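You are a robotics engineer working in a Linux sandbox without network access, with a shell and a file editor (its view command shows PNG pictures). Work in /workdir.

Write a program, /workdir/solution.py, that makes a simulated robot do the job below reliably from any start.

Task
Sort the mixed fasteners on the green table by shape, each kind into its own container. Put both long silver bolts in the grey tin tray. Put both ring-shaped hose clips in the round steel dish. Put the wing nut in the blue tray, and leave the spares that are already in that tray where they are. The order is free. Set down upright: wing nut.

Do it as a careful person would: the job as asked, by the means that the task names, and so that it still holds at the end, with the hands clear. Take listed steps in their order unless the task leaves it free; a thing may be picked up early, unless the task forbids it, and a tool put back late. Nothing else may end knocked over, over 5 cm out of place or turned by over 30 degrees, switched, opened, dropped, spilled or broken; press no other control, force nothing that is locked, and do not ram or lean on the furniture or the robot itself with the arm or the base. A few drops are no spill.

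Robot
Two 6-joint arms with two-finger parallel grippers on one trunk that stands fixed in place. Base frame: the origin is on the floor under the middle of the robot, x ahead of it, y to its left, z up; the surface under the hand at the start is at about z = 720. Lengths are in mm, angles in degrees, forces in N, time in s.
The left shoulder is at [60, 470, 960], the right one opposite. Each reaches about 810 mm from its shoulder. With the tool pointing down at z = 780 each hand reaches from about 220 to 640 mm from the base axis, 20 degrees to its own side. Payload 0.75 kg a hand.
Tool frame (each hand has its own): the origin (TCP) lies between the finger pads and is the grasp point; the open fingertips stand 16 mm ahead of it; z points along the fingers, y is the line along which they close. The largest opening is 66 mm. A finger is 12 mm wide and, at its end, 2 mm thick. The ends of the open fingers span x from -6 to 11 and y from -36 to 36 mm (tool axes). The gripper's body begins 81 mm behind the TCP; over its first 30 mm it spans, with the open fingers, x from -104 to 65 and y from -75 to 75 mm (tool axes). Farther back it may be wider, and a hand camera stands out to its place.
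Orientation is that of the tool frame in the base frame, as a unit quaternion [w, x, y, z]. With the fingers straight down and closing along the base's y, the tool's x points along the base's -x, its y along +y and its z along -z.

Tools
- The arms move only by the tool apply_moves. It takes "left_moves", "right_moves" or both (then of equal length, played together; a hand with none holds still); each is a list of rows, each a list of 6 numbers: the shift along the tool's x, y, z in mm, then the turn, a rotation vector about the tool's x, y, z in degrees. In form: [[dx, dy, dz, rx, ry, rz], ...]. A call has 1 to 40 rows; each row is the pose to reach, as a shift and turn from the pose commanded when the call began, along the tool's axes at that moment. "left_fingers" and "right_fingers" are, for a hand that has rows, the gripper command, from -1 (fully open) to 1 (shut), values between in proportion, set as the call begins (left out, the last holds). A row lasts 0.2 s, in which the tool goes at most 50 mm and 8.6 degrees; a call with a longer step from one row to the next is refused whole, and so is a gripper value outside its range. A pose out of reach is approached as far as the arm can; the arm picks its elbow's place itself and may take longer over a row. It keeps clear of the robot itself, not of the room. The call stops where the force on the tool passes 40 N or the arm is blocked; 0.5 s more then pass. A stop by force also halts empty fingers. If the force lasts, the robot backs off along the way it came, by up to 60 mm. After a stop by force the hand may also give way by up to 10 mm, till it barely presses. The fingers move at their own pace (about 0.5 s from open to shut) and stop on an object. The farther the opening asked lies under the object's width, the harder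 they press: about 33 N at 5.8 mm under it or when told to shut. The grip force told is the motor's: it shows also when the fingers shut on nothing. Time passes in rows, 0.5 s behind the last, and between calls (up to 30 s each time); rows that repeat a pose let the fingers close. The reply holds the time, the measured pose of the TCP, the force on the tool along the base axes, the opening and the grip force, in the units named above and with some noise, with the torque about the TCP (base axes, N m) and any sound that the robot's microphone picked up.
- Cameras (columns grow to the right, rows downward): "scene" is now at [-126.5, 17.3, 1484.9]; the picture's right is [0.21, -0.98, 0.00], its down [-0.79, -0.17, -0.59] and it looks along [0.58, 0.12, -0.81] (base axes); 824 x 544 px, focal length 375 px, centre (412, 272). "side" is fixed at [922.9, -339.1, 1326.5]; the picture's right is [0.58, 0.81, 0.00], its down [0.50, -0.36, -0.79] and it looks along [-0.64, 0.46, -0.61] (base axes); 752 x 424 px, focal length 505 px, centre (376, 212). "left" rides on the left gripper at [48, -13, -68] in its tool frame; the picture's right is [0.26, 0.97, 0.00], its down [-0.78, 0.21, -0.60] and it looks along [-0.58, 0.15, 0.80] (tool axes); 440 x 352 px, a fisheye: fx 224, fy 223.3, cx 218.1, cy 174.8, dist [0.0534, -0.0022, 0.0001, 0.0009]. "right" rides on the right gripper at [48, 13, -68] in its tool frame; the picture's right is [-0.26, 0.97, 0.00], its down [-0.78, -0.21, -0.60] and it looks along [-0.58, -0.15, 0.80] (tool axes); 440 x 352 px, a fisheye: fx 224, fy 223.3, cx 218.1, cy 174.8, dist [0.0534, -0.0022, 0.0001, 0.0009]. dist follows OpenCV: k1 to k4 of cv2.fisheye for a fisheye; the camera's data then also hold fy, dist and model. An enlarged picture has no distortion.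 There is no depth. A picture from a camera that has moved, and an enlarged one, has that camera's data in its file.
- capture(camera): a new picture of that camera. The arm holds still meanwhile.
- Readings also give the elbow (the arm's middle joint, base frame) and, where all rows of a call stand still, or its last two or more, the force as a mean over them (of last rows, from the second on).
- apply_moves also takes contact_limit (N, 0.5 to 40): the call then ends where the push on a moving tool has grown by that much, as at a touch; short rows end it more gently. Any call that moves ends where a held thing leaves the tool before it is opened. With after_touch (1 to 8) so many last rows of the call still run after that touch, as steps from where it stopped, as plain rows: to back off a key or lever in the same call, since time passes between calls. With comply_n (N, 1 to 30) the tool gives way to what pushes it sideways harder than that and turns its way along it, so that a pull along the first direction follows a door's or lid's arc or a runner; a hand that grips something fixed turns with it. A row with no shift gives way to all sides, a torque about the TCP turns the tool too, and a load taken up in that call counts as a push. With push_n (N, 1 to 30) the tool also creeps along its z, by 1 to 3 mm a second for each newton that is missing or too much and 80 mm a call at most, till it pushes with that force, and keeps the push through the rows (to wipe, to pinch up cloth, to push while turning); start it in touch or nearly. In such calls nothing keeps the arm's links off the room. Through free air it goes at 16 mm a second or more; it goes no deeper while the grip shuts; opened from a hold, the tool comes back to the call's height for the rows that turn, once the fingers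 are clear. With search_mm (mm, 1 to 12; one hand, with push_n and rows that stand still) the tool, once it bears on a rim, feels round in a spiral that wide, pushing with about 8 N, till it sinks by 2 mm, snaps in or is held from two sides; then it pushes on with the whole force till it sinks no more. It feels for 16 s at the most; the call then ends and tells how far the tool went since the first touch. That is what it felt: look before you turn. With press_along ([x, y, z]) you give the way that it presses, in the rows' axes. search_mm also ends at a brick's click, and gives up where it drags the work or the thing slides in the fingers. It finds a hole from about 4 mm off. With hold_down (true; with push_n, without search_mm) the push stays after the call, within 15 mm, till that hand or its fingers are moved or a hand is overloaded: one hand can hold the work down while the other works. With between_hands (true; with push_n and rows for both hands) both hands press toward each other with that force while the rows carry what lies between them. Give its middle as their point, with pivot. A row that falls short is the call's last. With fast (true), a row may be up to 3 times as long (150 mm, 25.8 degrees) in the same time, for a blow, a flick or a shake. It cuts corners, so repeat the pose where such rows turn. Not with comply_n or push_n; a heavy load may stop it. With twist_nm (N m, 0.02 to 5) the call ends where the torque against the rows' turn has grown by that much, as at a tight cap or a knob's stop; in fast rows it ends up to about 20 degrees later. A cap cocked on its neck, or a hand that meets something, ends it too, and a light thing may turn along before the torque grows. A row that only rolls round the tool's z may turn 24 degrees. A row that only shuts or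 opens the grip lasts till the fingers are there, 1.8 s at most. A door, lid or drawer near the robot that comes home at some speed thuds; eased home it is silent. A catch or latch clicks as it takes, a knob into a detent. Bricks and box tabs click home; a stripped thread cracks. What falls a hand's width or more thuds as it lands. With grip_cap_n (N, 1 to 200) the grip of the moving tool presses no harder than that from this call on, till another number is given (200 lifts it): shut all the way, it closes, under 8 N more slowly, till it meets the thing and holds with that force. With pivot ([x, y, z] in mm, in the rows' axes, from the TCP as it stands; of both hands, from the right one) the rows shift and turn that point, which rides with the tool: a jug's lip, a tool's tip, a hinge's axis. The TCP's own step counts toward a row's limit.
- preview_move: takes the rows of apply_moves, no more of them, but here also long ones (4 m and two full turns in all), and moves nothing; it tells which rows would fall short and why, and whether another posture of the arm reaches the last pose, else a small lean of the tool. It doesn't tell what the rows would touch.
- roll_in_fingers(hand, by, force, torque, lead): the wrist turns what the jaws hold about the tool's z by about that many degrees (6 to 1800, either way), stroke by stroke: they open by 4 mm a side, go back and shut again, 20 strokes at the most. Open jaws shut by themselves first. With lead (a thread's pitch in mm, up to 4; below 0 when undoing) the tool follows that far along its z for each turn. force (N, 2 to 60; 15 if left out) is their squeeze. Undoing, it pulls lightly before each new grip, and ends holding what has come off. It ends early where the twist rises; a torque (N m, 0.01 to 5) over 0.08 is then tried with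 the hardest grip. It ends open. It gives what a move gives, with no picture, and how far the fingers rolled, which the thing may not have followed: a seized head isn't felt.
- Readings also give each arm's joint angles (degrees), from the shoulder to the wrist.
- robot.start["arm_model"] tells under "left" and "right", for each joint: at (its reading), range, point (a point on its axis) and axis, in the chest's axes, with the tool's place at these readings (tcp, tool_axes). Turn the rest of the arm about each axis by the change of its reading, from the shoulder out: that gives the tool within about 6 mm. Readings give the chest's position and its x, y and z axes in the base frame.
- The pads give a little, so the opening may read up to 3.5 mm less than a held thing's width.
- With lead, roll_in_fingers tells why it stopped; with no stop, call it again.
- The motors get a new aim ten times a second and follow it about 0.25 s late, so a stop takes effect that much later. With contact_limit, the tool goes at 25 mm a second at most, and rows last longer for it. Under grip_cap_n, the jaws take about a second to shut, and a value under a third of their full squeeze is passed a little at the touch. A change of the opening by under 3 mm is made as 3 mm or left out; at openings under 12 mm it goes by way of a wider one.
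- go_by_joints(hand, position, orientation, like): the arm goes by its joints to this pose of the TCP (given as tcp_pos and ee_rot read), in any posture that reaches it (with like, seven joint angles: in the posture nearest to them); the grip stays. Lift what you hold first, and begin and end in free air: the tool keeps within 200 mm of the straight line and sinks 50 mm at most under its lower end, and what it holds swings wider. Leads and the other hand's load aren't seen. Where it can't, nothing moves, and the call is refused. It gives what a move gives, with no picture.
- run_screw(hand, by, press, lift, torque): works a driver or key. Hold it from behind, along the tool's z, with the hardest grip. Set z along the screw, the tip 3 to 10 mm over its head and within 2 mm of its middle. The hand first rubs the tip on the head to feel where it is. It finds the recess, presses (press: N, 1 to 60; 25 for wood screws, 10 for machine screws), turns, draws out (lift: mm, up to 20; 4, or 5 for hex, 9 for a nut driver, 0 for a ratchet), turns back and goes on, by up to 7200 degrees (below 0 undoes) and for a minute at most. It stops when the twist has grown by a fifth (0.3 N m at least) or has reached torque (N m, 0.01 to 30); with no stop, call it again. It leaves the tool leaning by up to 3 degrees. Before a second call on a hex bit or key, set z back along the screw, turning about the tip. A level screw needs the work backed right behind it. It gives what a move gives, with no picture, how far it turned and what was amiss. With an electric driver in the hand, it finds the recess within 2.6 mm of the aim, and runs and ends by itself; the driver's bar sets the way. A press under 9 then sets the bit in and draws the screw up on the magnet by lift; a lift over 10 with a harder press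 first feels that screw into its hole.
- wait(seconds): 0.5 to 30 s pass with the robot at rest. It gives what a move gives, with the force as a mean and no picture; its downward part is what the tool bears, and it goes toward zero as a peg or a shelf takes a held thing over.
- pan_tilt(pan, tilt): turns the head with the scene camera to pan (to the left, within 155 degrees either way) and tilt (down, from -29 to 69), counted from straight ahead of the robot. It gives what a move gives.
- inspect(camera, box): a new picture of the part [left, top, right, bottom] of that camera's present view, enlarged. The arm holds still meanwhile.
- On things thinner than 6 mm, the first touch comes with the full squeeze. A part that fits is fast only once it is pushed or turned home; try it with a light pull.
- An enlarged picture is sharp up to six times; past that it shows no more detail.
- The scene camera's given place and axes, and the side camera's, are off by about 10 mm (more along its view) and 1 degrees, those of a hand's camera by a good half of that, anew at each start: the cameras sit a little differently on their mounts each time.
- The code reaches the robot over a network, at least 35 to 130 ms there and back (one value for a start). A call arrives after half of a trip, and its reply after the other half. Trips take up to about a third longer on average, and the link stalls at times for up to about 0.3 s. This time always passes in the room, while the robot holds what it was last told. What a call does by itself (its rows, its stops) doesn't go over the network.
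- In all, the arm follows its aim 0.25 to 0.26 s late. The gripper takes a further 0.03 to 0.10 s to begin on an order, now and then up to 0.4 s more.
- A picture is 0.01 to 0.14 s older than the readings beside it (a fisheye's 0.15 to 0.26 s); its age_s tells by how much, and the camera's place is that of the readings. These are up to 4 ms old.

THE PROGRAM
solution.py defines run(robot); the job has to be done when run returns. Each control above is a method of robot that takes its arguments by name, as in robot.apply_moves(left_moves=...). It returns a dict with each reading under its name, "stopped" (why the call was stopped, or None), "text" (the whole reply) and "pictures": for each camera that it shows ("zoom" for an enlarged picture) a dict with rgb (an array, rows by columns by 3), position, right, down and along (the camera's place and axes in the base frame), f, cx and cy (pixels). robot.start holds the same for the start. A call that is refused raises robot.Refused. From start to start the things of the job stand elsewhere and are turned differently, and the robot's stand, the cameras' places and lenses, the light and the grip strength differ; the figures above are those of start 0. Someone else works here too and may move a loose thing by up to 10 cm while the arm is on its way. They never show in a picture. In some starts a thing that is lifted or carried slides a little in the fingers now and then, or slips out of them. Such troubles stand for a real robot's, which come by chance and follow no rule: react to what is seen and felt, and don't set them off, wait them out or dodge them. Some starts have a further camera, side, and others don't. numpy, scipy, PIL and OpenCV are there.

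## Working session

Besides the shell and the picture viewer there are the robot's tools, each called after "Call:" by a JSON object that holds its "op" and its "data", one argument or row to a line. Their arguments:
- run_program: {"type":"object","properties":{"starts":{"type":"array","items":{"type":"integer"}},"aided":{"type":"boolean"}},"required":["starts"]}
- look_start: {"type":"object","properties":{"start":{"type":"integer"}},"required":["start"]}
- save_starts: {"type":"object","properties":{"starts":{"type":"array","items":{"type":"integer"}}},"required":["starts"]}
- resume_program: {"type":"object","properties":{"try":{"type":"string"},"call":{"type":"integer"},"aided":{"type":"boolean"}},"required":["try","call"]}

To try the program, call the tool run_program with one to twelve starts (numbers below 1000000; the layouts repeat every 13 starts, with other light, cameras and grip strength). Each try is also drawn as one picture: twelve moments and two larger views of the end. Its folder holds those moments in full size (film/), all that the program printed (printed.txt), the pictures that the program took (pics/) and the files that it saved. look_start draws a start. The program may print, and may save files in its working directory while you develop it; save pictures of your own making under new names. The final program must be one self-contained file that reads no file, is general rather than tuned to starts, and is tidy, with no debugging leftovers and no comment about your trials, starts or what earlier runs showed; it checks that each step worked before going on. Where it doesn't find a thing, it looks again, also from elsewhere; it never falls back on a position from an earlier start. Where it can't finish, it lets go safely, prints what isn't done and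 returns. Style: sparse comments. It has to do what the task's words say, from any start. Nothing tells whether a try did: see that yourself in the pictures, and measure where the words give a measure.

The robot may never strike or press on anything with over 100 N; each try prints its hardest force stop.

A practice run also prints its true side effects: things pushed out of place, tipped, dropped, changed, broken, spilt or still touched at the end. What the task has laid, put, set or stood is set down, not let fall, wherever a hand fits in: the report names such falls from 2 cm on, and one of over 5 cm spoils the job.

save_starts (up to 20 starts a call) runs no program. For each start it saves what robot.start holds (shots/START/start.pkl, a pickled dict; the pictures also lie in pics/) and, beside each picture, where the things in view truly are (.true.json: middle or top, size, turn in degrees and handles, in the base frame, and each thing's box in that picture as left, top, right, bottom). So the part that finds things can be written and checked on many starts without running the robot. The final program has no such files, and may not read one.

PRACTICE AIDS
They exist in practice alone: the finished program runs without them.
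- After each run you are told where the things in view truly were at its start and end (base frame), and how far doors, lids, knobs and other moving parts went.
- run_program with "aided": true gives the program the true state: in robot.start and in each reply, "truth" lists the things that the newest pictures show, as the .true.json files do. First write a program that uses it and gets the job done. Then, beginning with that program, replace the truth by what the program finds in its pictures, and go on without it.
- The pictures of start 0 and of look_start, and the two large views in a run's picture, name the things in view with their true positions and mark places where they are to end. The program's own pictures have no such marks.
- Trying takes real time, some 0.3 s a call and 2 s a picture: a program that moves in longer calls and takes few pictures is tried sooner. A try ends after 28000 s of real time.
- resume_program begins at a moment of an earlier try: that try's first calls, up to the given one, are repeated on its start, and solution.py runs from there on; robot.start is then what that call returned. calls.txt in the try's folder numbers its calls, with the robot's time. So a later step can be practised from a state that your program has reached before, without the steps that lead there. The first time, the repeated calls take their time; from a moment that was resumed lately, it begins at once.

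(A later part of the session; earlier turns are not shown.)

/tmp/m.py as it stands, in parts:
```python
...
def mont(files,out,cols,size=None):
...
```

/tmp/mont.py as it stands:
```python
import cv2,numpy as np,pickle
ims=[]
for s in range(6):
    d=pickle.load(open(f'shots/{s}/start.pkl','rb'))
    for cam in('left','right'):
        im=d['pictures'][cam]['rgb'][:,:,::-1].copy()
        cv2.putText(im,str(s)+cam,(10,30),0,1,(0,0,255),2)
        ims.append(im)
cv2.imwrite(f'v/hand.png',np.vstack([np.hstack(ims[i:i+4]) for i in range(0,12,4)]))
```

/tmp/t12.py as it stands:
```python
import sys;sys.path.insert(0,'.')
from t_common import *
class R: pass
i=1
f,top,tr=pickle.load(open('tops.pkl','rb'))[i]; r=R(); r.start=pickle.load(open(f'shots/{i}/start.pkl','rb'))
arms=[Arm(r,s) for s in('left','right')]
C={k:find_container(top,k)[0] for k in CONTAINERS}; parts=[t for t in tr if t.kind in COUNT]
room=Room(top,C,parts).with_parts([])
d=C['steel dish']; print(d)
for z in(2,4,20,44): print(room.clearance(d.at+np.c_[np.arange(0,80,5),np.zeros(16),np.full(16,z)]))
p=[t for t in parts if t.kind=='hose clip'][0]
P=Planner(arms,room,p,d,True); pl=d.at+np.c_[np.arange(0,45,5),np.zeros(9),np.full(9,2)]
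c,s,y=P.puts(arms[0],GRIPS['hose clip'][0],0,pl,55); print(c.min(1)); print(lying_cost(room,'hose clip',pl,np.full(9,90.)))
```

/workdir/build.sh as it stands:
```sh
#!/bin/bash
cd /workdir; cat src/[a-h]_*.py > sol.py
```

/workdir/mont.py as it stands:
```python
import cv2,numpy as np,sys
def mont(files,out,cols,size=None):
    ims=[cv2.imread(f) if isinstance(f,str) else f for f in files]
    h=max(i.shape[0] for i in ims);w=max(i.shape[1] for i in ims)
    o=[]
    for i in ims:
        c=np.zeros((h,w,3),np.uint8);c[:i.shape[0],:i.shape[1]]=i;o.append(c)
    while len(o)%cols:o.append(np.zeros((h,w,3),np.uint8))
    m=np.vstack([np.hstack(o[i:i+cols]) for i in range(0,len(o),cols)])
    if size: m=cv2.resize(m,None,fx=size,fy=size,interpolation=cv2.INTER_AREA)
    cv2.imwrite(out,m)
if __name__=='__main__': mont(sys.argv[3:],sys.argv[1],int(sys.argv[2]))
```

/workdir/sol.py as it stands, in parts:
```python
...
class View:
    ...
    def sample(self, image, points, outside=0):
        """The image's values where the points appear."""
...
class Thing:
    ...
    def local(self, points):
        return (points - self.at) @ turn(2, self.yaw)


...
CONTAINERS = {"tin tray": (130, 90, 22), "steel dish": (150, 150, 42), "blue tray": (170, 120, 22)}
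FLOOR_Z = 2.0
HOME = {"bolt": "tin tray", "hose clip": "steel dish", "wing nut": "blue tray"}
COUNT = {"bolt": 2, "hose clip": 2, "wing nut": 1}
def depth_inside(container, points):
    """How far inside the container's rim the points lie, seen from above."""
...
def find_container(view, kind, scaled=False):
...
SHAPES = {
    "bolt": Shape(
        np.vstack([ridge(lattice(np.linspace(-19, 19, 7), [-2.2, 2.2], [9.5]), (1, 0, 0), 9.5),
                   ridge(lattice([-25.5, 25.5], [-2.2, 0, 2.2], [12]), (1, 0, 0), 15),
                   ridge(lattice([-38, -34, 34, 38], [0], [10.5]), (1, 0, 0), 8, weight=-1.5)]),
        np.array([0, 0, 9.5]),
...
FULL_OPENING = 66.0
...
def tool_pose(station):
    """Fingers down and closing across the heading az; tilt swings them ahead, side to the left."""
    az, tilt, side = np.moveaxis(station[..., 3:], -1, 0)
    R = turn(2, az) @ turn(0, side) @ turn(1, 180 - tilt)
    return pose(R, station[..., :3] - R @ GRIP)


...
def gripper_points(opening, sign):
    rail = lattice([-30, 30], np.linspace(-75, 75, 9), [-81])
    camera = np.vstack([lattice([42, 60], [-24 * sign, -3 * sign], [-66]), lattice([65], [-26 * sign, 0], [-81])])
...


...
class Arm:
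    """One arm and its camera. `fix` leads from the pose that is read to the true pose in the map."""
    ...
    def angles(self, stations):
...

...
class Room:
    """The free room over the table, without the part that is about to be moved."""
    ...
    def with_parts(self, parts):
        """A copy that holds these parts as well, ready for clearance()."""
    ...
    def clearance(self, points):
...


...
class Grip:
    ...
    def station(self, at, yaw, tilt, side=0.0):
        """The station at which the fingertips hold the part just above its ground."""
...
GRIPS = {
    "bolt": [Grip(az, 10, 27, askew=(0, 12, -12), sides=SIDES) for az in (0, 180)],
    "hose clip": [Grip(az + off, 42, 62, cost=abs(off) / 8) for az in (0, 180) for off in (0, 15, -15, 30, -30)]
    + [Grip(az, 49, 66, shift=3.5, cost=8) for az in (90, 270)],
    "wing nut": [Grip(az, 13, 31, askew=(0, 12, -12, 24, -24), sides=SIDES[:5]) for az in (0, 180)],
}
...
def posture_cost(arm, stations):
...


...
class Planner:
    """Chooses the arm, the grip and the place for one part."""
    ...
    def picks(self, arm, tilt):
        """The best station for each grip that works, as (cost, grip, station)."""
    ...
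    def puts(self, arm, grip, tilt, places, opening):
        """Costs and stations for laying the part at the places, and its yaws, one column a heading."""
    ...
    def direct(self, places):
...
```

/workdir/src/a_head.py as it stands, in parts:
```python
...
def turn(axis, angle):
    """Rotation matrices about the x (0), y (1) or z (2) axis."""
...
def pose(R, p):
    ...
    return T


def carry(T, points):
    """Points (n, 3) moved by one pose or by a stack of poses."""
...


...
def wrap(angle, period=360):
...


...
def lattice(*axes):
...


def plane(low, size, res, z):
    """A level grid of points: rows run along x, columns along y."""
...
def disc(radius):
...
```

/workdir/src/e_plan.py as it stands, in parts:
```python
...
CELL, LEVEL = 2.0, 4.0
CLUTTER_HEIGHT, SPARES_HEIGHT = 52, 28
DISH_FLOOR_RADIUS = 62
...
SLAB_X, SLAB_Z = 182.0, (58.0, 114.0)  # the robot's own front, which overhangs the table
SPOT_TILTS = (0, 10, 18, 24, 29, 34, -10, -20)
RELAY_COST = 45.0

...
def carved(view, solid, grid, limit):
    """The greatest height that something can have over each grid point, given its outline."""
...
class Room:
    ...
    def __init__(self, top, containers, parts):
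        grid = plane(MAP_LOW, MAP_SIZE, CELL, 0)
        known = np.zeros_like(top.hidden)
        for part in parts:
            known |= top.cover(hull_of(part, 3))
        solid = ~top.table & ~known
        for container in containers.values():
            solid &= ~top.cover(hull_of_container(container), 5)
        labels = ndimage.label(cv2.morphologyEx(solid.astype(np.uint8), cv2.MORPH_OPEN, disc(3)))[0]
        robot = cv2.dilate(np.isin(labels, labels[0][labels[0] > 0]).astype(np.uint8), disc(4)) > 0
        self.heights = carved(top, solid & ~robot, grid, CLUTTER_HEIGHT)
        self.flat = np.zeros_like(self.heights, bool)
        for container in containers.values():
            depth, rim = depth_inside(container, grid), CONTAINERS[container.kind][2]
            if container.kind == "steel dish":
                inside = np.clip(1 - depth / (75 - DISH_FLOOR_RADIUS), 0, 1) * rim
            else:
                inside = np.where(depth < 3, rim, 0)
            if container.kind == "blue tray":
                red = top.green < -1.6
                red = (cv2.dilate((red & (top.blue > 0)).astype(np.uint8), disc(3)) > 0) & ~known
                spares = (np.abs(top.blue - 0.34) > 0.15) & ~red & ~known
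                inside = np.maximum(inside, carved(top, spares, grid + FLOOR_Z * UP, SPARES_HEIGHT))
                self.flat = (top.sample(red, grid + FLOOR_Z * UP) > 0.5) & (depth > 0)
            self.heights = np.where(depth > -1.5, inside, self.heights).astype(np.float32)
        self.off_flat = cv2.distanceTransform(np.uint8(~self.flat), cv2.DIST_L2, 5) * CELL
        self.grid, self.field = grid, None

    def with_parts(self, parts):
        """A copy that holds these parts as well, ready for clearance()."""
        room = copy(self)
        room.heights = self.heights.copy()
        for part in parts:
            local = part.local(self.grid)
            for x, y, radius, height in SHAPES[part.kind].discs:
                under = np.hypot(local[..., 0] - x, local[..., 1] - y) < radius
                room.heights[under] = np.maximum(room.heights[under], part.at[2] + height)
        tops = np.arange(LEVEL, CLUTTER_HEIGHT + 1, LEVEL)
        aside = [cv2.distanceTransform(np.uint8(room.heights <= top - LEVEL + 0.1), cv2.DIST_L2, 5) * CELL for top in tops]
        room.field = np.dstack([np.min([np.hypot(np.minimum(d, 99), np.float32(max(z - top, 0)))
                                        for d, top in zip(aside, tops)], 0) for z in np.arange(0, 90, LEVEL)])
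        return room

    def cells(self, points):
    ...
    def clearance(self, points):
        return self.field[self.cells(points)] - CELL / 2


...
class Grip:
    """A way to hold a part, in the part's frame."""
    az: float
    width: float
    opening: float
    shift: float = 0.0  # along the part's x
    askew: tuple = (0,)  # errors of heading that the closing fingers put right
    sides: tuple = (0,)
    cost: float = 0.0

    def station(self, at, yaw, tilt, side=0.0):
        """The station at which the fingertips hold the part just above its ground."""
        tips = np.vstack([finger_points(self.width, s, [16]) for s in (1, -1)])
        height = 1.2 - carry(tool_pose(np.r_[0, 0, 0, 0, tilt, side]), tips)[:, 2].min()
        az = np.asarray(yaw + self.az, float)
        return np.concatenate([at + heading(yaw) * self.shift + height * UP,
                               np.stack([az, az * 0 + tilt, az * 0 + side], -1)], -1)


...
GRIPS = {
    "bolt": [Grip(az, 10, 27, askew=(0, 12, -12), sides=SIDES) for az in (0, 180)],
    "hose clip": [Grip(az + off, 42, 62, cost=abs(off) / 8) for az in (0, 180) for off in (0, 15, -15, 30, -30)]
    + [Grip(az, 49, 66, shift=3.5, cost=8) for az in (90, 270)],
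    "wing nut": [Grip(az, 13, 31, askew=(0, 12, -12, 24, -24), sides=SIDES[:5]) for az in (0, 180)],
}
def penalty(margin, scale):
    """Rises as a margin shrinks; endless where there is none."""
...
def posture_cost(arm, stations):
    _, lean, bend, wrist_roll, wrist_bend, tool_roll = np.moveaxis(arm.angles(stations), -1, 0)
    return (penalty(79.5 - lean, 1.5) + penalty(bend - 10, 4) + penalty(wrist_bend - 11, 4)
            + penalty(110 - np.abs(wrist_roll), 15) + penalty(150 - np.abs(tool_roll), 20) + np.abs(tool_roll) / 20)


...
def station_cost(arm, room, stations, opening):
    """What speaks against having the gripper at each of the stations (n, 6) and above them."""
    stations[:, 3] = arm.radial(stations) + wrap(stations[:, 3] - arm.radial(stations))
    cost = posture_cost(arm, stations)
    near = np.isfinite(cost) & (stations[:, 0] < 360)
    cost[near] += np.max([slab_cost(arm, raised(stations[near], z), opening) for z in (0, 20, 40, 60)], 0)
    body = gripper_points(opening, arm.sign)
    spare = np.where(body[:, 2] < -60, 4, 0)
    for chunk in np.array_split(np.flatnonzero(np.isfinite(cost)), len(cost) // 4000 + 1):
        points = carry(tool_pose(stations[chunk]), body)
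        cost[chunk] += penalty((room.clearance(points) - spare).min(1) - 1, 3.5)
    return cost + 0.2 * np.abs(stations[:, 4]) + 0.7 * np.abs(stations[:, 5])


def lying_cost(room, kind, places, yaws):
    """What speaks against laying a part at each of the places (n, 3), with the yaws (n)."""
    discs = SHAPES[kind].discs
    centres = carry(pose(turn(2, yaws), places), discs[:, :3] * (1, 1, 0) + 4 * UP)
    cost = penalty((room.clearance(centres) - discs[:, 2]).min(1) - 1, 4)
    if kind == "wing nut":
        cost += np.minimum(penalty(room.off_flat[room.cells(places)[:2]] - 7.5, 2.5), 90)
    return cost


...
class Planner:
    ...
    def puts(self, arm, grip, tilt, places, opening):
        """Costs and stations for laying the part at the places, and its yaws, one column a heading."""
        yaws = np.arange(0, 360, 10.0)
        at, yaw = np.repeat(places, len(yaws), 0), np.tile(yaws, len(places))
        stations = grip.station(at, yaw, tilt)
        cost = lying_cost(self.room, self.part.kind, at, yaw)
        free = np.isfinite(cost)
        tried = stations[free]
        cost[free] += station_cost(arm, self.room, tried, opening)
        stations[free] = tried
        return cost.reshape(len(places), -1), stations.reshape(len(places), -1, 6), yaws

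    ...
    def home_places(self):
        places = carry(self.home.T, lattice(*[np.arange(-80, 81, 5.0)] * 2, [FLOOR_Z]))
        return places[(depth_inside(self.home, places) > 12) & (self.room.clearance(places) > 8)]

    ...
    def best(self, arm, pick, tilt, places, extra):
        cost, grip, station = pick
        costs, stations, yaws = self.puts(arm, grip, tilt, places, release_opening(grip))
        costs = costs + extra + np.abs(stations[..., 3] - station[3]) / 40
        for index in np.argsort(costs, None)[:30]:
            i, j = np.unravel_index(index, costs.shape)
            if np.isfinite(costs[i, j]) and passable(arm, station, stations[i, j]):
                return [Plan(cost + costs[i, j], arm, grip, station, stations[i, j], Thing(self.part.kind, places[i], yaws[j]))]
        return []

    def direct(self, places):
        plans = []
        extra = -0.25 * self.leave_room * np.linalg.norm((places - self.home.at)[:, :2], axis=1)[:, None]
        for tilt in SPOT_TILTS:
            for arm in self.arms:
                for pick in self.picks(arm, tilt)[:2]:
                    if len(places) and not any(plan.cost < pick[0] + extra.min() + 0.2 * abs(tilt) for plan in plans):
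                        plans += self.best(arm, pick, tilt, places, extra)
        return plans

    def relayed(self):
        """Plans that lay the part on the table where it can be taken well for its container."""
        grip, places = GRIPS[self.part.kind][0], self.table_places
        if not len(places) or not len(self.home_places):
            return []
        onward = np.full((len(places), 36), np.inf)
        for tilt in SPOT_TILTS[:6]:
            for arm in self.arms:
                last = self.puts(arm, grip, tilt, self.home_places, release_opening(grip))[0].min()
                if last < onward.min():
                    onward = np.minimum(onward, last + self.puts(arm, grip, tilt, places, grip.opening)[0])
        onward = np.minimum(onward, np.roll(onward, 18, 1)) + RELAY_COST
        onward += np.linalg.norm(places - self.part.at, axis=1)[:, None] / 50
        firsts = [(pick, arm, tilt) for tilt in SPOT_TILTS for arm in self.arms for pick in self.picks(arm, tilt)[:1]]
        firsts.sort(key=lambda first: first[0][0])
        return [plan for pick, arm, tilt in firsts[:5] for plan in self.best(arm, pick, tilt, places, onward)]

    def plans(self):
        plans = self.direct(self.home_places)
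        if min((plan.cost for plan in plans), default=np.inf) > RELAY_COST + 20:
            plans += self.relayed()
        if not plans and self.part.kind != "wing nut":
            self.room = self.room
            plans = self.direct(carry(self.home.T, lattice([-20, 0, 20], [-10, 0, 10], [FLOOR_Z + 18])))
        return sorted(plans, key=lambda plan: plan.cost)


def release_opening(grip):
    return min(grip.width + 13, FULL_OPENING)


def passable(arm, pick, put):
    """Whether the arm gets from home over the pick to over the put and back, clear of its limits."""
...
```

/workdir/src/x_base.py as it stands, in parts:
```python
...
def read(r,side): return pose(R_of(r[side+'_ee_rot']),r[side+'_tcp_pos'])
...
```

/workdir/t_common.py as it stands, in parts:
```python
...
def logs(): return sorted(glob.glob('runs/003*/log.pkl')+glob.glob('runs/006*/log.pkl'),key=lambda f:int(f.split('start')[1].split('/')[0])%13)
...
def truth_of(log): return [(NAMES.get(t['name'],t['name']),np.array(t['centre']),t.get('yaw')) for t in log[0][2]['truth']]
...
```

View /workdir/v/a.png

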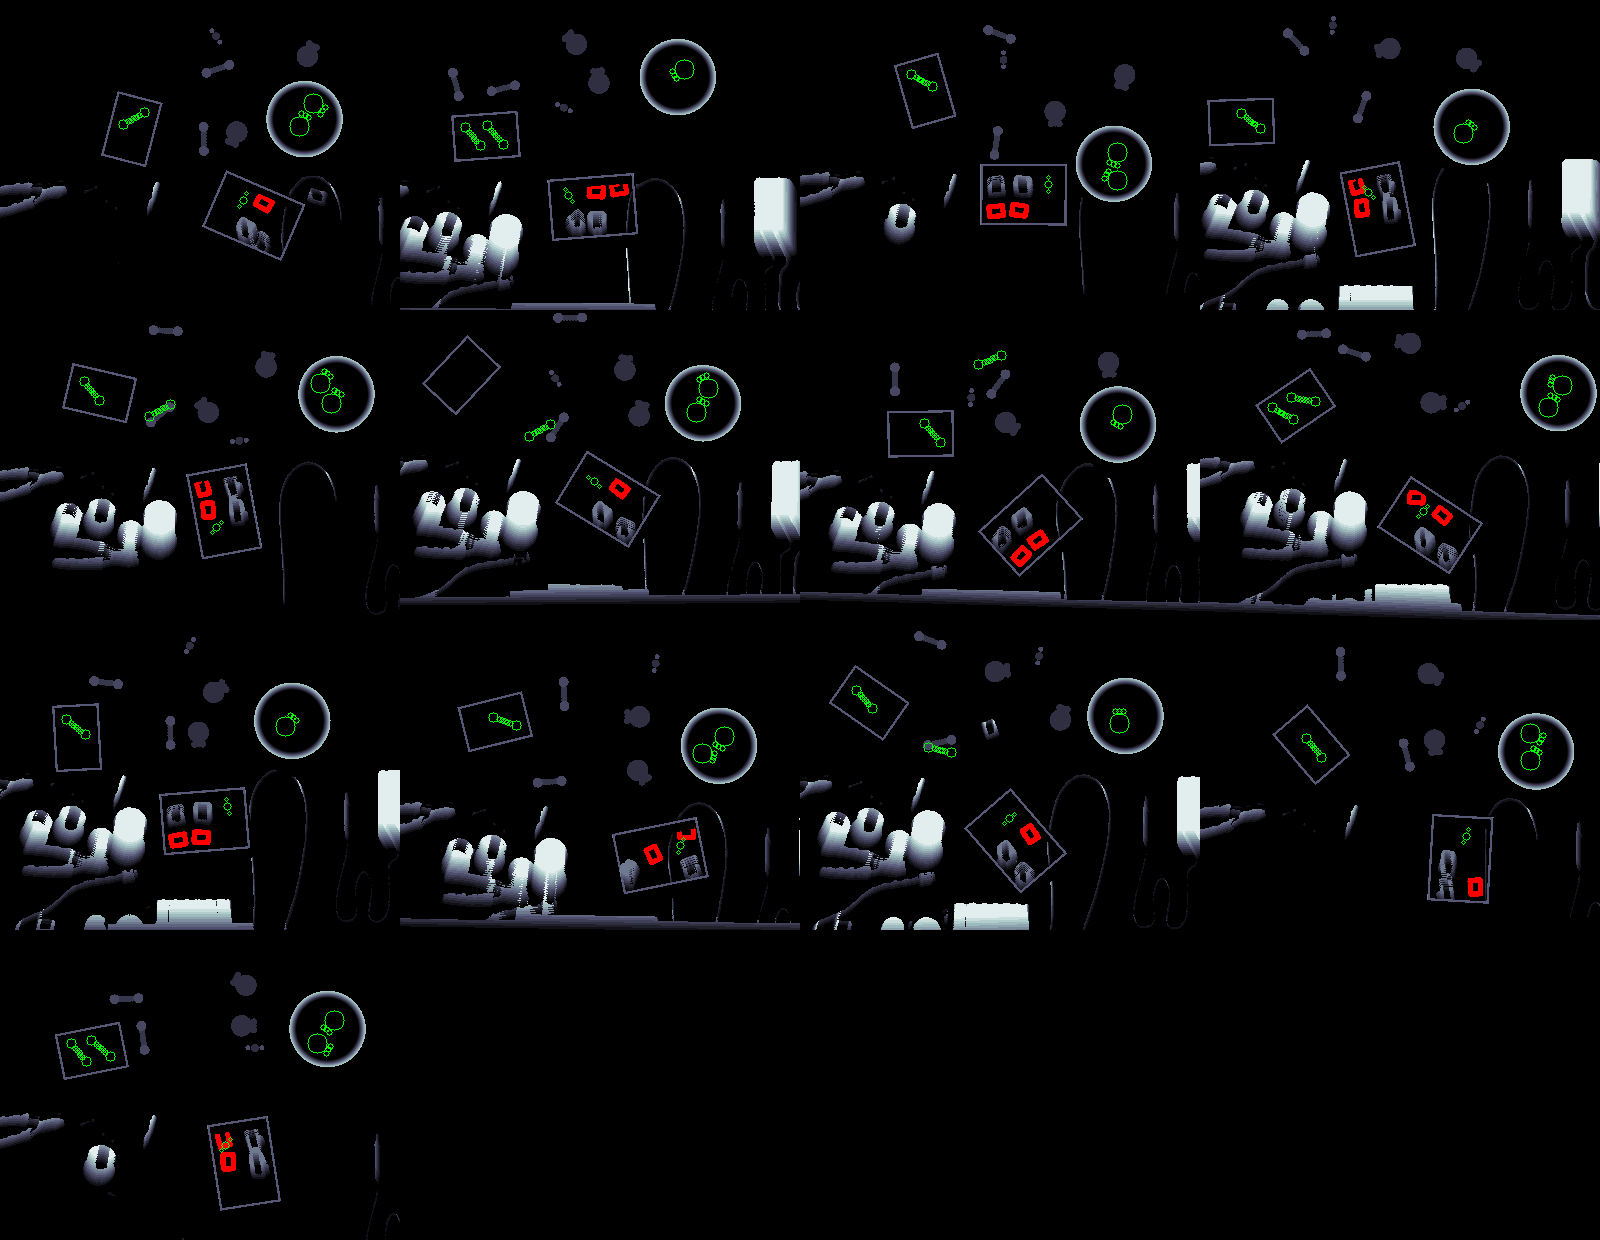

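```bash
cd /workdir && cat >> /tmp/t12.py <<'E'
g=GRIPS['hose clip'][0]; st=g.station(pl[5],0.,0); print(st)
pts=carry(tool_pose(st),gripper_points(55,1)); cl=room.clearance(pts); k=np.argsort(cl)[:4]; print(cl[k],pts[k]-d.at,gripper_points(55,1)[k])
print(posture_cost(arms[0],st),arms[0].angles(st))
p=[t for t in parts if t.kind=='hose clip'][1]; print(p)
P=Planner(arms,room,p,d,False); print(P.picks(arms[0],0)[:2])
print([(x.cost,x.put) for x in P.direct(carry(d.T, lattice([-20, 0, 20], [-10, 0, 10], [FLOOR_Z + 18])))])
E
python3 /tmp/t12.py 2>&1 | grep -v -i warn | tail -n +8
```

```text
[368.2 194.6   8.2   0.    0.    0. ]
[12.8 13.6 14.1 14.6] [[ 41.8 -48.3  50.2]
 [ 38.9  43.5  38.2]
 [ 41.8  48.3  50.2]
 [ 36.5  39.5  28.2]] [[-13.8 -48.3 -31. ]
 [-10.9  43.5 -19. ]
 [-13.8  48.3 -31. ]
 [ -8.5  39.5  -9. ]]
2.305038965093653 [-41.5  46.8  93.3   0.   39.9 -41.5]
Thing(kind='hose clip', at=array([355.3,  37. ,   0. ]), yaw=np.float64(-173.77931931080553), score=1.0)
[(np.float64(3.5989450782020094), Grip(az=180, width=42, opening=62, shift=0.0, askew=(0,), sides=(0,), cost=0.0), array([355.3,  37. ,   6.2,   6.2,   0. ,   0. ])), (np.float64(4.476389817163741), Grip(az=165, width=42, opening=62, shift=0.0, askew=(0,), sides=(0,), cost=1.875), array([355.3,  37. ,   6.2,  -8.8,   0. ,   0. ]))]
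[(np.float64(5.0671711011006995), array([343.2, 194.6,  26.2, -40. ,   0. ,   0. ])), (np.float64(5.5259518262932925), array([343.2, 194.6,  26.2, -45. ,   0. ,   0. ]))]
```

```bash
cd /workdir && python3 - <<'E'
s=open('src/e_plan.py').read()
s=s.replace('''        labels = ndimage.label(cv2.morphologyEx(solid.astype(np.uint8), cv2.MORPH_OPEN, disc(3)))[0]
        robot = cv2.dilate(np.isin(labels, labels[0][labels[0] > 0]).astype(np.uint8), disc(4)) > 0
        self.heights = carved(top, solid & ~robot, grid, CLUTTER_HEIGHT)
''','''        robot = np.cumsum(top.table, 0) < 10
        self.heights = carved(top, solid & ~robot, grid, CLUTTER_HEIGHT)
''')
s=s.replace("cv2.DIST_L2, 5) * CELL for top in tops]","cv2.DIST_L2, 5) for top in tops]").replace("np.minimum(d, 99), np.float32","np.minimum(d, 50) * CELL, np.float32")
open('src/e_plan.py','w').write(s)
E
./build.sh; cat > /tmp/t13.py <<'E'
import sys;sys.path.insert(0,'.')
from t_common import *
tops=pickle.load(open('tops.pkl','rb'));ims=[]
print([ (t['name'],t['size']) for t in pickle.load(open(logs()[0],'rb'))[0][2]['truth'] if 'washer' in t['name'] or 'coil' in t['name']])
for i in(1,3,6,12):
    f,top,tr=tops[i]; c=find_container(top,'blue tray')[0]
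    G=plane(c.at[:2]-110,(220,220),.55,2); im=top.sample(top.rgb,G)[...,::-1].astype(np.uint8).copy()
    for sh,col in(((60,470),(0,255,255)),((60,-470),(255,0,255))):
        d=np.linalg.norm(G[...,:2]-sh,axis=-1)
        for r in(650,690): im[abs(d-r)<.3]=col
    im[abs(depth_inside(c,G))<.3]=255
    ims.append(im)
mont(ims,'v/a.png',4)
E
python3 /tmp/t13.py
```

```text
[('spare fibre washer', [35.0, 27.0, 1.0]), ('spare fibre washer', [35.0, 27.0, 1.0])]
```

View /workdir/v/a.png

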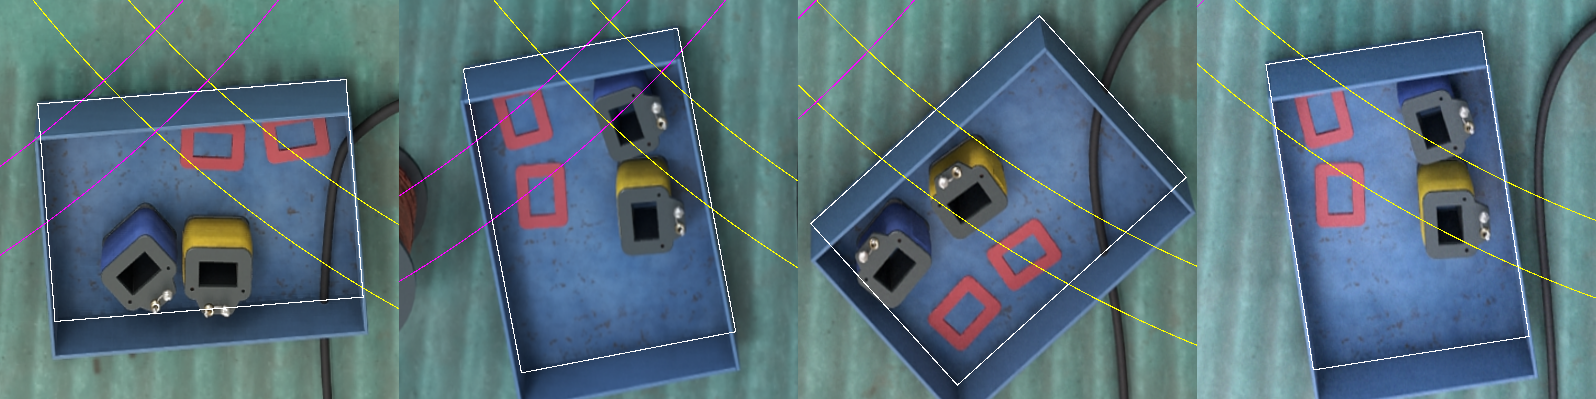

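```bash
cd /workdir && python3 - <<'E'
s=open('src/e_plan.py').read()
s=s.replace("SPOT_TILTS = (0, 10, 18, 24, 29, 34, -10, -20)","TILTS = (0, 10, 18, 24, 29, 34, 39, -10, -20)").replace("SPOT_TILTS[:6]","TILTS[:7]").replace("SPOT_TILTS","TILTS")
s=s.replace("return self.field[self.cells(points)] - CELL / 2","return self.field[self.cells(points)]")
s=s.replace("penalty((room.clearance(points) - spare).min(1) - 1, 3.5)","penalty((room.clearance(points) - spare).min(1) - 1.5, 3.5)")
s=s.replace("penalty((room.clearance(centres) - discs[:, 2]).min(1) - 1, 4)","penalty((room.clearance(centres) - discs[:, 2]).min(1) - 1.5, 4)")
s=s.replace("CLUTTER_HEIGHT, SPARES_HEIGHT = 52, 28","CLUTTER_HEIGHT, SPARES_HEIGHT = 52, 24")
s=s.replace("np.arange(-80, 81, 5.0)","np.arange(-78, 79, 3.0)")
s=s.replace('''    opening: float
    shift''','''    opening: float
    release: float
    shift''')
s=s.replace("Grip(az, 10, 27,","Grip(az, 10, 27, 20,").replace("Grip(az + off, 42, 62,","Grip(az + off, 42, 62, 52,").replace("Grip(az, 49, 66,","Grip(az, 49, 66, 59,").replace("Grip(az, 13, 31,","Grip(az, 13, 31, 21,")
s=s.replace("release_opening(grip))","grip.release)")
s=s.replace('''def release_opening(grip):
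    return min(grip.width + 13, FULL_OPENING)


''','')
s=s.replace('''        extra = -0.25 * self.leave_room * np.linalg.norm((places - self.home.at)[:, :2], axis=1)[:, None]
''','''        extra = self.crowding(places) if self.leave_room else np.zeros(1)
''')
s=s.replace('''    def direct(self, places):''','''    def crowding(self, places):
        """What it costs that the part reaches into the half which is kept for its fellow."""
        discs = SHAPES[self.part.kind].discs
        centres = self.home.local(carry(pose(turn(2, YAWS), places[:, None]), discs[:, :3] * (1, 1, 0)))
        if self.home.kind == "steel dish":
            gap = (np.linalg.norm(centres[..., :2], axis=-1) - discs[:, 2]).min(-1)
        else:
            gap = (centres[..., 0] * np.sign(centres[..., 0].mean(-1, keepdims=True)) - discs[:, 2]).min(-1)
        return 1.2 * np.maximum(5 - gap, 0)

    def direct(self, places):''')
s=s.replace('''        yaws = np.arange(0, 360, 10.0)
        at, yaw = np.repeat(places, len(yaws), 0), np.tile(yaws, len(places))''','''        at, yaw = np.repeat(places, len(YAWS), 0), np.tile(YAWS, len(places))''')
s=s.replace("stations.reshape(len(places), -1, 6), yaws","stations.reshape(len(places), -1, 6)").replace("costs, stations, yaws = self.puts","costs, stations = self.puts").replace("places[i], yaws[j]","places[i], YAWS[j]")
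s=s.replace("RELAY_COST = 45.0","YAWS = np.arange(0, 360, 10.0)\nRELAY_COST = 45.0")
s=s.replace('''        if not plans and self.part.kind != "wing nut":
            self.room = self.room
            plans = self.direct(carry(self.home.T, lattice([-20, 0, 20], [-10, 0, 10], [FLOOR_Z + 18])))
''','')
open('src/e_plan.py','w').write(s)
E
./build.sh; python3 /tmp/t11.py
```

```text
layout 0 room 0.1
   bolt l 55 [327  75   8 -83  24   0] [423 -85  10 -60  24   0]  0.5s
   bolt [466.9  46.3   0. ] NO PLAN
   hose l 11 [302 254   6 -27   0   0] [446 240   8 -30   0   0]  0.7s
   hose l 46 [ 456  111    8 -114  -20    0] [395 268  10 -30 -20   0]  0.7s
   wing l 23 [ 262   71    8 -145   18    0] [588 118  10 -30  18   0]  0.6s
layout 1 room 0.1
   bolt r 8 [ 358 -249    6   14    0    0] [ 463 -207    8   10    0    0]  0.4s
   bolt r 9 [ 366 -154    6  104    0    0] [ 460 -165    8   40    0    0]  0.3s
   hose l 13 [ 278   -8    6 -106    0    0] [322 210   8 -50   0   0]  1.4s
   hose l 24 [355  37   6  -9   0   0] [376 186   8 -15   0   0]  0.9s
   wing r 59 [404 -33   8  75  34   0] [583 -25  10  40  34   0]  0.5s
layout 2 room 0.1
   bolt r 24 [258  38   8  57   0  12] [ 345 -118    8   80    0    0]  0.5s
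   bolt [474.7  31.3   0. ] NO PLAN
   hose l 10 [339 288   6 -31   0   0] [503 287   8 -25   0   0]  0.8s
   hose l 26 [412 149   6   0   0   0] [518 243   8 -70   0   0]  0.7s
   wing l 13 [309  46   7   0  10   0] [563 134   9 -10  10   0]  0.5s
layout 3 room 0.1
   bolt r 6 [ 273 -169    6   43    0    0] [ 434 -305    8   30    0    0]  0.4s
   bolt [403.1 -36.7   0. ] NO PLAN
   hose l 17 [ 306  172    6 -130    0    0] [461 173   8 -40   0   0]  1.0s
   hose l 69 [286  19   7 -63 -10   0] [407 188   9 -45 -10   0]  1.3s
   wing r 81 [240 -95  10 174  39  12] [577 -21  11  40  39   0]  1.2s
layout 4 room 0.2
   bolt r 27 [230 -30   8  87   0  22] [ 349 -188    8   20    0    0]  0.6s
   bolt l 49 [399 -41   8 -51  29   0] [ 353 -133   10  -60   29    0]  0.4s
   hose l 11 [303 171   6 -25   0   0] [369 291   8 -35   0   0]  1.5s
   hose l 35 [394  55   6  23   0   0] [360 339   8 -55   0   0]  0.9s
   wing l 42 [451 118   8 -85  34   0] [622  72  10 -40  34   0]  0.6s
layout 5 room 0.2
   bolt [204.4 -20.9   0. ] NO PLAN
   bolt l 74 [424 -46   8 -33  34   0] [430 -80   8 -60  34   0] RELAY 1.0s
   hose l 13 [309  89   6 -19   0   0] [386 223   8 -35   0   0]  1.2s
   hose l 24 [401 117   6 -45   0   0] [378 272   8 -90   0   0]  0.6s
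   wing r 42 [326 -50   8  21  34   0] [530  28  10  50  34   0]  0.7s
layout 6 room 0.2
   bolt r 9 [ 328 -171    6    1    0    0] [436 -93   8  30   0   0]  0.5s
   bolt l 54 [337  36   6 -36   0   0] [290  20   6 -70   0   0] RELAY 0.9s
   hose l 13 [294 256   7 -12 -10   0] [403 296   9 -25 -10   0]  0.9s
   hose l 26 [ 414   50    6 -110    0    0] [421 239   8 -85   0   0]  0.8s
   wing nut [364.2 -18.7   0. ] NO PLAN
layout 7 room 0.2
   bolt r 26 [ 237 -133    8   93    0   22] [ 369 -152    8   50    0    0]  0.5s
   bolt r 6 [275 -52   6  72   0   0] [ 394 -189    8   70    0    0]  0.3s
   hose l 18 [255  56   7 -11 -10   0] [330 364   9 -20 -10   0]  1.2s
   hose l 16 [375 101   6 -90   0   0] [386 345   8 -20   0   0]  0.8s
   wing l 33 [381 163  10 -56  24 -12] [624 150  10 -30  24   0]  0.6s
layout 8 room 0.1
   bolt r 9 [ 314 -149    6   82    0    0] [ 400 -208    8   70    0    0]  0.5s
   bolt [414.4 -20.1   0. ] NO PLAN
   hose l 9 [334  66   6 -59   0   0] [404 208   8 -40   0   0]  1.0s
   hose l 66 [414  36   8  31 -20   0] [376 257  10 -90 -20   0]  1.2s
   wing l 37 [240  19   8 -30 -20   0] [ 563   97   10 -170  -20    0]  0.5s
layout 9 room 0.2
   bolt r 24 [337 -33   8   2  18   0] [ 399 -197   10  -10   18    0]  0.5s
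   bolt [512.5 -61.9   0. ] NO PLAN
   hose l 13 [383 118   6 -76   0   0] [417 280   8 -35   0   0]  1.1s
   hose l 22 [490 114   6  24   0   0] [463 289   8  25   0   0]  0.7s
   wing l 42 [276 150   8   0  18   0] [642 202  10 -30  18   0]  0.5s
layout 10 room 0.1
   bolt r 30 [ 230 -100    9   70  -10   22] [ 339 -245    9    0  -10    0]  0.5s
   bolt r 58 [434 -82   8 103  34   0] [ 371 -194   10  120   34    0]  0.3s
   hose l 11 [389 160   6 -45   0   0] [396 269   8 -40   0   0]  0.8s
   hose l 17 [292  30   6 -83   0   0] [375 314   8 -80   0   0]  0.8s
   wing l 56 [ 261  117   10 -169   29  -12] [585  54  10 -50  29   0]  0.7s
layout 11 room 0.2
   bolt r 13 [277 -79   6   1   0   0] [ 418 -156    8  -20    0    0]  0.5s
   bolt [459.1  52.3   0. ] NO PLAN
   hose l 14 [ 296   95    6 -102    0    0] [476 317   8 -15   0   0]  1.4s
   hose l 30 [429 108   6   6   0   0] [ 437  290    8 -120    0    0]  0.8s
   wing l 25 [399 199   9 -29  18  12] [626 174  10 -20  18   0]  0.5s
layout 12 room 0.2
   bolt r 9 [ 327 -108    6   93    0    0] [ 426 -154    8   30    0    0]  0.5s
   bolt r 13 [405 -75   7   8  10   0] [ 435 -198    9   50   10    0]  0.3s
   hose l 15 [ 300  131    6 -107    0    0] [366 305   8 -55   0   0]  1.2s
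   hose l 22 [381 126   6   0   0   0] [417 296   8   0   0   0]  0.6s
   wing l 76 [425 149   8 -90  18   0] [597 112  10 -30  18   0]  1.4s
```

```bash
cd /workdir && cat > /tmp/t12.py <<'E'
import sys;sys.path.insert(0,'.')
from t_common import *
class R: pass
tops=pickle.load(open('tops.pkl','rb'))
for i,xy in((3,(403,-37)),(6,(364,-19)),(0,(467,46)),(5,(204,-21))):
    f,top,tr=tops[i]; r=R(); r.start=pickle.load(open(f'shots/{i}/start.pkl','rb'))
    arms=[Arm(r,s) for s in('left','right')]
    C={k:find_container(top,k)[0] for k in CONTAINERS}; parts=[t for t in tr if t.kind in COUNT]
    p=min(parts,key=lambda t:np.linalg.norm(t.at[:2]-xy)); print(p)
    room=Room(top,C,parts).with_parts([q for q in parts if q is not p])
    P=Planner(arms,room,p,C[HOME[p.kind]],False)
    for arm in arms:
        print(arm.side,[(t,['%.0f'%k[0] for k in P.picks(arm,t)],'%.0f'%P.puts(arm,GRIPS[p.kind][0],t,P.home_places,20)[0].min()) for t in TILTS])
        st=GRIPS[p.kind][0].station(p.at,wrap(p.yaw,180),0); print(st,arm.angles(st),posture_cost(arm,st),room.clearance(carry(tool_pose(st),gripper_points(27,arm.sign))).min())
E
python3 /tmp/t12.py
```

```text
Thing(kind='bolt', at=array([403.1, -36.7,   0. ]), yaw=np.float64(-20.501753224094045), score=1.0)
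left [(0, [], 'nan'), (10, [], 'nan'), (18, [], 'nan'), (24, [], 'nan'), (29, [], 'nan'), (34, [], 'nan'), (39, [], 'nan'), (-10, [], 'nan'), (-20, [], 'nan')]
[403.1 -36.7   6.2 -20.5   0.    0. ] [-55.7   nan   nan   nan   nan   nan] nan 64.19473
right [(0, [], '2'), (10, [], '6'), (18, [], '11'), (24, [], '15'), (29, [], '21'), (34, [], '28'), (39, [], '36'), (-10, [], '4'), (-20, [], '6')]
[403.1 -36.7   6.2 -20.5   0.    0. ] [51.3 68.7 47.8 -0.  63.5 71.8] 4.453097404336868 64.19473
Thing(kind='wing nut', at=array([364.2, -18.7,   0. ]), yaw=np.float64(-4.99122576586015), score=1.0)
left [(0, [], 'nan'), (10, [], 'nan'), (18, [], 'nan'), (24, [], 'nan'), (29, [], 'nan'), (34, [], 'nan'), (39, [], 'nan'), (-10, [], 'nan'), (-20, [], 'nan')]
[364.2 -18.7   6.2  -5.    0.    0. ] [-57.9  74.9  35.    0.   70.1 -52.9] 4.957005428211378 8.0
right [(0, [], 'nan'), (10, [], 'nan'), (18, [], 'nan'), (24, [], 'nan'), (29, [], 'nan'), (34, [], 'nan'), (39, [], 'nan'), (-10, [], 'nan'), (-20, [], 'nan')]
[364.2 -18.7   6.2  -5.    0.    0. ] [55.8 67.  51.3 -0.  61.7 60.7] 3.535528797781748 8.0
Thing(kind='bolt', at=array([466.9,  46.3,   0. ]), yaw=np.float64(-179.32317732146657), score=1.0)
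left [(0, [], 'nan'), (10, [], 'nan'), (18, [], 'nan'), (24, [], 'nan'), (29, [], 'nan'), (34, [], 'nan'), (39, [], 'nan'), (-10, [], 'nan'), (-20, [], 'nan')]
[466.9  46.3   6.2   0.7   0.    0. ] [-46.   79.2  26.3   0.   74.5 -46.6] 35.41982682478245 22.748236
right [(0, [], '2'), (10, [], '5'), (18, [], 'nan'), (24, [], 'nan'), (29, [], 'nan'), (34, [], 'nan'), (39, [], 'nan'), (-10, [], 'nan'), (-20, [], 'nan')]
[466.9  46.3   6.2   0.7   0.    0. ] [51.6  nan  nan  nan  nan  nan] nan 22.748236
Thing(kind='bolt', at=array([204.4, -20.9,   0. ]), yaw=np.float64(90.81532767836865), score=1.0)
left [(0, ['27', '60'], 'nan'), (10, ['31', '99'], 'nan'), (18, ['37'], 'nan'), (24, ['39'], 'nan'), (29, ['44'], 'nan'), (34, ['53'], 'nan'), (39, ['73'], 'nan'), (-10, ['37', '54'], 'nan'), (-20, ['49'], 'nan')]
[204.4 -20.9   6.2 -89.2   0.    0. ] [-73.7  61.1  63.5  -0.   55.4  15.5] 0.849426123740266 74.645004
right [(0, ['27', '53'], '4'), (10, ['31', '60'], '9'), (18, ['38', '87'], '16'), (24, ['41'], '24'), (29, ['47'], '32'), (34, ['51'], '41'), (39, ['59'], '50'), (-10, ['31', '49'], '5'), (-20, ['38', '48'], '7')]
[204.4 -20.9   6.2 -89.2   0.    0. ] [ 72.   54.   78.5  -0.   47.5 161.2] inf 74.645004
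```

```bash
cd /workdir && python3 - <<'E'
s=open('src/e_plan.py').read()
s=s.replace("+ np.abs(tool_roll) / 20)","+ np.nan_to_num(np.abs(tool_roll)) / 20)")
open('src/e_plan.py','w').write(s)
s=open('/tmp/t11.py').read()
s=s.replace("    C={k:","    for a in arms: a.fix[:2]=np.mean([t.at[:2] for t in tr if t.kind in COUNT],0)-np.mean([c[:2] for n,c,y in truth_of(pickle.load(open(f,'rb'))) if n in COUNT],0)\n    C={k:")
open('/tmp/t11.py','w').write(s)
E
./build.sh; python3 /tmp/t11.py | cut -c1-100
```

```text
layout 0 room 0.1
   bolt r 15 [327  75   7 109  10   0] [ 473 -104    9   50   10    0]  0.6s
   bolt r 28 [467  46   9   1  10  22] [427 -92   9  30  10   0]  0.5s
   hose l 11 [302 254   6 -27   0   0] [446 240   8 -30   0   0]  0.8s
   hose l 47 [ 456  111    8 -114  -20    0] [395 268  10 -30 -20   0]  0.7s
   wing l 26 [ 262   71    8 -145   18    0] [588 124  10 -30  18   0]  0.7s
layout 1 room 0.1
   bolt r 8 [ 358 -249    6   14    0    0] [ 463 -207    8   10    0    0]  0.4s
   bolt r 9 [ 366 -154    6  104    0    0] [ 460 -165    8   40    0    0]  0.3s
   hose l 13 [ 278   -8    6 -106    0    0] [322 210   8 -50   0   0]  1.5s
   hose l 24 [355  37   6  -9   0   0] [376 186   8 -15   0   0]  0.9s
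   wing l 44 [ 404  -33    8 -117   34    0] [599  69  10 -10  34   0]  1.0s
layout 2 room 0.1
   bolt r 12 [258  38   6  69   0   0] [ 345 -118    8   80    0    0]  0.4s
   bolt r 29 [475  31   9  -8  10  22] [ 389 -109    9   50   10    0]  0.5s
   hose l 10 [339 288   6 -31   0   0] [503 287   8 -25   0   0]  0.8s
   hose l 26 [412 149   6   0   0   0] [518 243   8 -70   0   0]  0.7s
   wing l 19 [309  46   8   0  18   0] [557 134  10   0  18   0]  0.7s
layout 3 room 0.1
   bolt r 7 [ 273 -169    6   43    0    0] [ 434 -305    8   30    0    0]  0.4s
   bolt r 9 [403 -37   6 -21   0   0] [ 432 -254    8   40    0    0]  0.4s
   hose l 17 [ 306  172    6 -130    0    0] [461 173   8 -40   0   0]  1.1s
   hose l 43 [287  15   8  12 -20   0] [407 176  10  10 -20   0]  0.9s
   wing r 79 [240 -95  10 174  29  12] [577 -21  10  30  29   0]  1.6s
layout 4 room 0.2
   bolt r 28 [230 -30   8  87   0  22] [ 349 -188    8   20    0    0]  0.6s
   bolt r 12 [399 -41   6 129   0   0] [ 358 -138    8   30    0    0]  0.5s
   hose l 11 [303 171   6 -25   0   0] [369 291   8 -35   0   0]  1.5s
   hose l 35 [394  55   7  38 -10   0] [363 338   9 -90 -10   0]  1.0s
   wing l 44 [451 118   8 -85  34   0] [646 110  10 -30  34   0]  0.8s
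layout 5 room 0.2
   bolt r 27 [204 -21   8  91   0  22] [ 307 -226    8   50    0    0]  0.5s
   bolt r 16 [424 -46   6 -33   0   0] [ 337 -254    8   30    0    0]  0.5s
   hose l 13 [309  89   6 -19   0   0] [386 223   8 -35   0   0]  1.3s
   hose l 25 [401 117   6 -45   0   0] [378 272   8 -90   0   0]  0.7s
   wing l 25 [ 326  -50    8 -135   24    0] [534  29  10 -40  24   0]  1.1s
layout 6 room 0.2
   bolt r 9 [ 328 -171    6    1    0    0] [436 -93   8  30   0   0]  0.5s
   bolt r 12 [337  36   6 144   0   0] [ 437 -141    8   40    0    0]  0.5s
   hose l 13 [294 256   6 -12   0   0] [406 296   8 -35   0   0]  0.9s
   hose l 29 [ 414   50    6 -110    0    0] [415 239   8 -95   0   0]  0.9s
   wing l 19 [364 -19   8  -5  18   0] [571 122  10 -30  18   0]  0.8s
layout 7 room 0.2
   bolt r 19 [ 237 -133    8   93    0   12] [ 369 -152    8   50    0    0]  0.5s
   bolt r 6 [275 -52   6  72   0   0] [ 394 -189    8   70    0    0]  0.4s
   hose l 13 [256  59   7 -71 -10   0] [328 358   9 -20 -10   0]  1.8s
   hose l 23 [375 101   6 -75   0   0] [388 363   8   5   0   0]  0.8s
   wing l 34 [381 163  10 -56  24 -12] [624 150  10 -30  24   0]  0.7s
layout 8 room 0.1
   bolt r 9 [ 314 -149    6   82    0    0] [ 400 -208    8   70    0    0]  0.4s
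   bolt r 13 [414 -20   7   0  10   0] [ 445 -206    9   50   10    0]  0.4s
   hose l 10 [334  66   6 -59   0   0] [404 208   8 -40   0   0]  1.0s
   hose l 65 [414  36   7  31 -10   0] [373 256   9 -80 -10   0]  1.3s
   wing l 38 [240  19   8 -30 -20   0] [ 563   97   10 -170  -20    0]  0.8s
layout 9 room 0.2
   bolt r 10 [337 -33   6   2   0   0] [ 399 -197    8   40    0    0]  0.5s
   bolt r 18 [513 -62   8  94   0 -12] [ 388 -150    8   60    0    0]  0.4s
   hose l 13 [383 118   6 -76   0   0] [417 280   8 -35   0   0]  1.1s
   hose l 22 [490 114   6  24   0   0] [463 289   8  25   0   0]  0.7s
   wing l 54 [276 150   8 -12 -20   0] [641 208  10 120 -20   0]  0.8s
layout 10 room 0.2
   bolt r 31 [ 230 -100    9   70  -10   22] [ 339 -245    9    0  -10    0]  0.6s
   bolt r 11 [434 -82   6 103   0   0] [ 362 -202    8   20    0    0]  0.4s
   hose l 11 [389 160   6 -45   0   0] [396 269   8 -40   0   0]  0.8s
   hose l 17 [292  30   6 -83   0   0] [375 314   8 -80   0   0]  0.8s
   wing l 55 [ 261  117   10 -169   29  -12] [585  54  10 -50  29   0]  0.9s
layout 11 room 0.1
   bolt r 13 [277 -79   6   1   0   0] [ 418 -156    8  -20    0    0]  0.5s
   bolt r 29 [459  52   9  15  18  12] [ 455 -125   10  -10   18    0]  0.6s
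   hose l 14 [ 296   95    6 -102    0    0] [476 317   8 -15   0   0]  1.4s
   hose l 29 [429 108   6   6   0   0] [ 437  290    8 -120    0    0]  0.9s
   wing l 25 [399 199   9 -29  18  12] [626 174  10 -20  18   0]  0.5s
layout 12 room 0.2
   bolt r 9 [ 327 -108    6   93    0    0] [ 426 -154    8   30    0    0]  0.5s
   bolt r 8 [405 -75   6   8   0   0] [ 435 -198    8   50    0    0]  0.4s
   hose l 15 [ 300  131    6 -107    0    0] [366 305   8 -55   0   0]  1.3s
   hose l 22 [381 126   6   0   0   0] [417 296   8   0   0   0]  0.7s
   wing l 74 [425 149   8 -90  18   0] [597 112  10 -30  18   0]  1.5s
```

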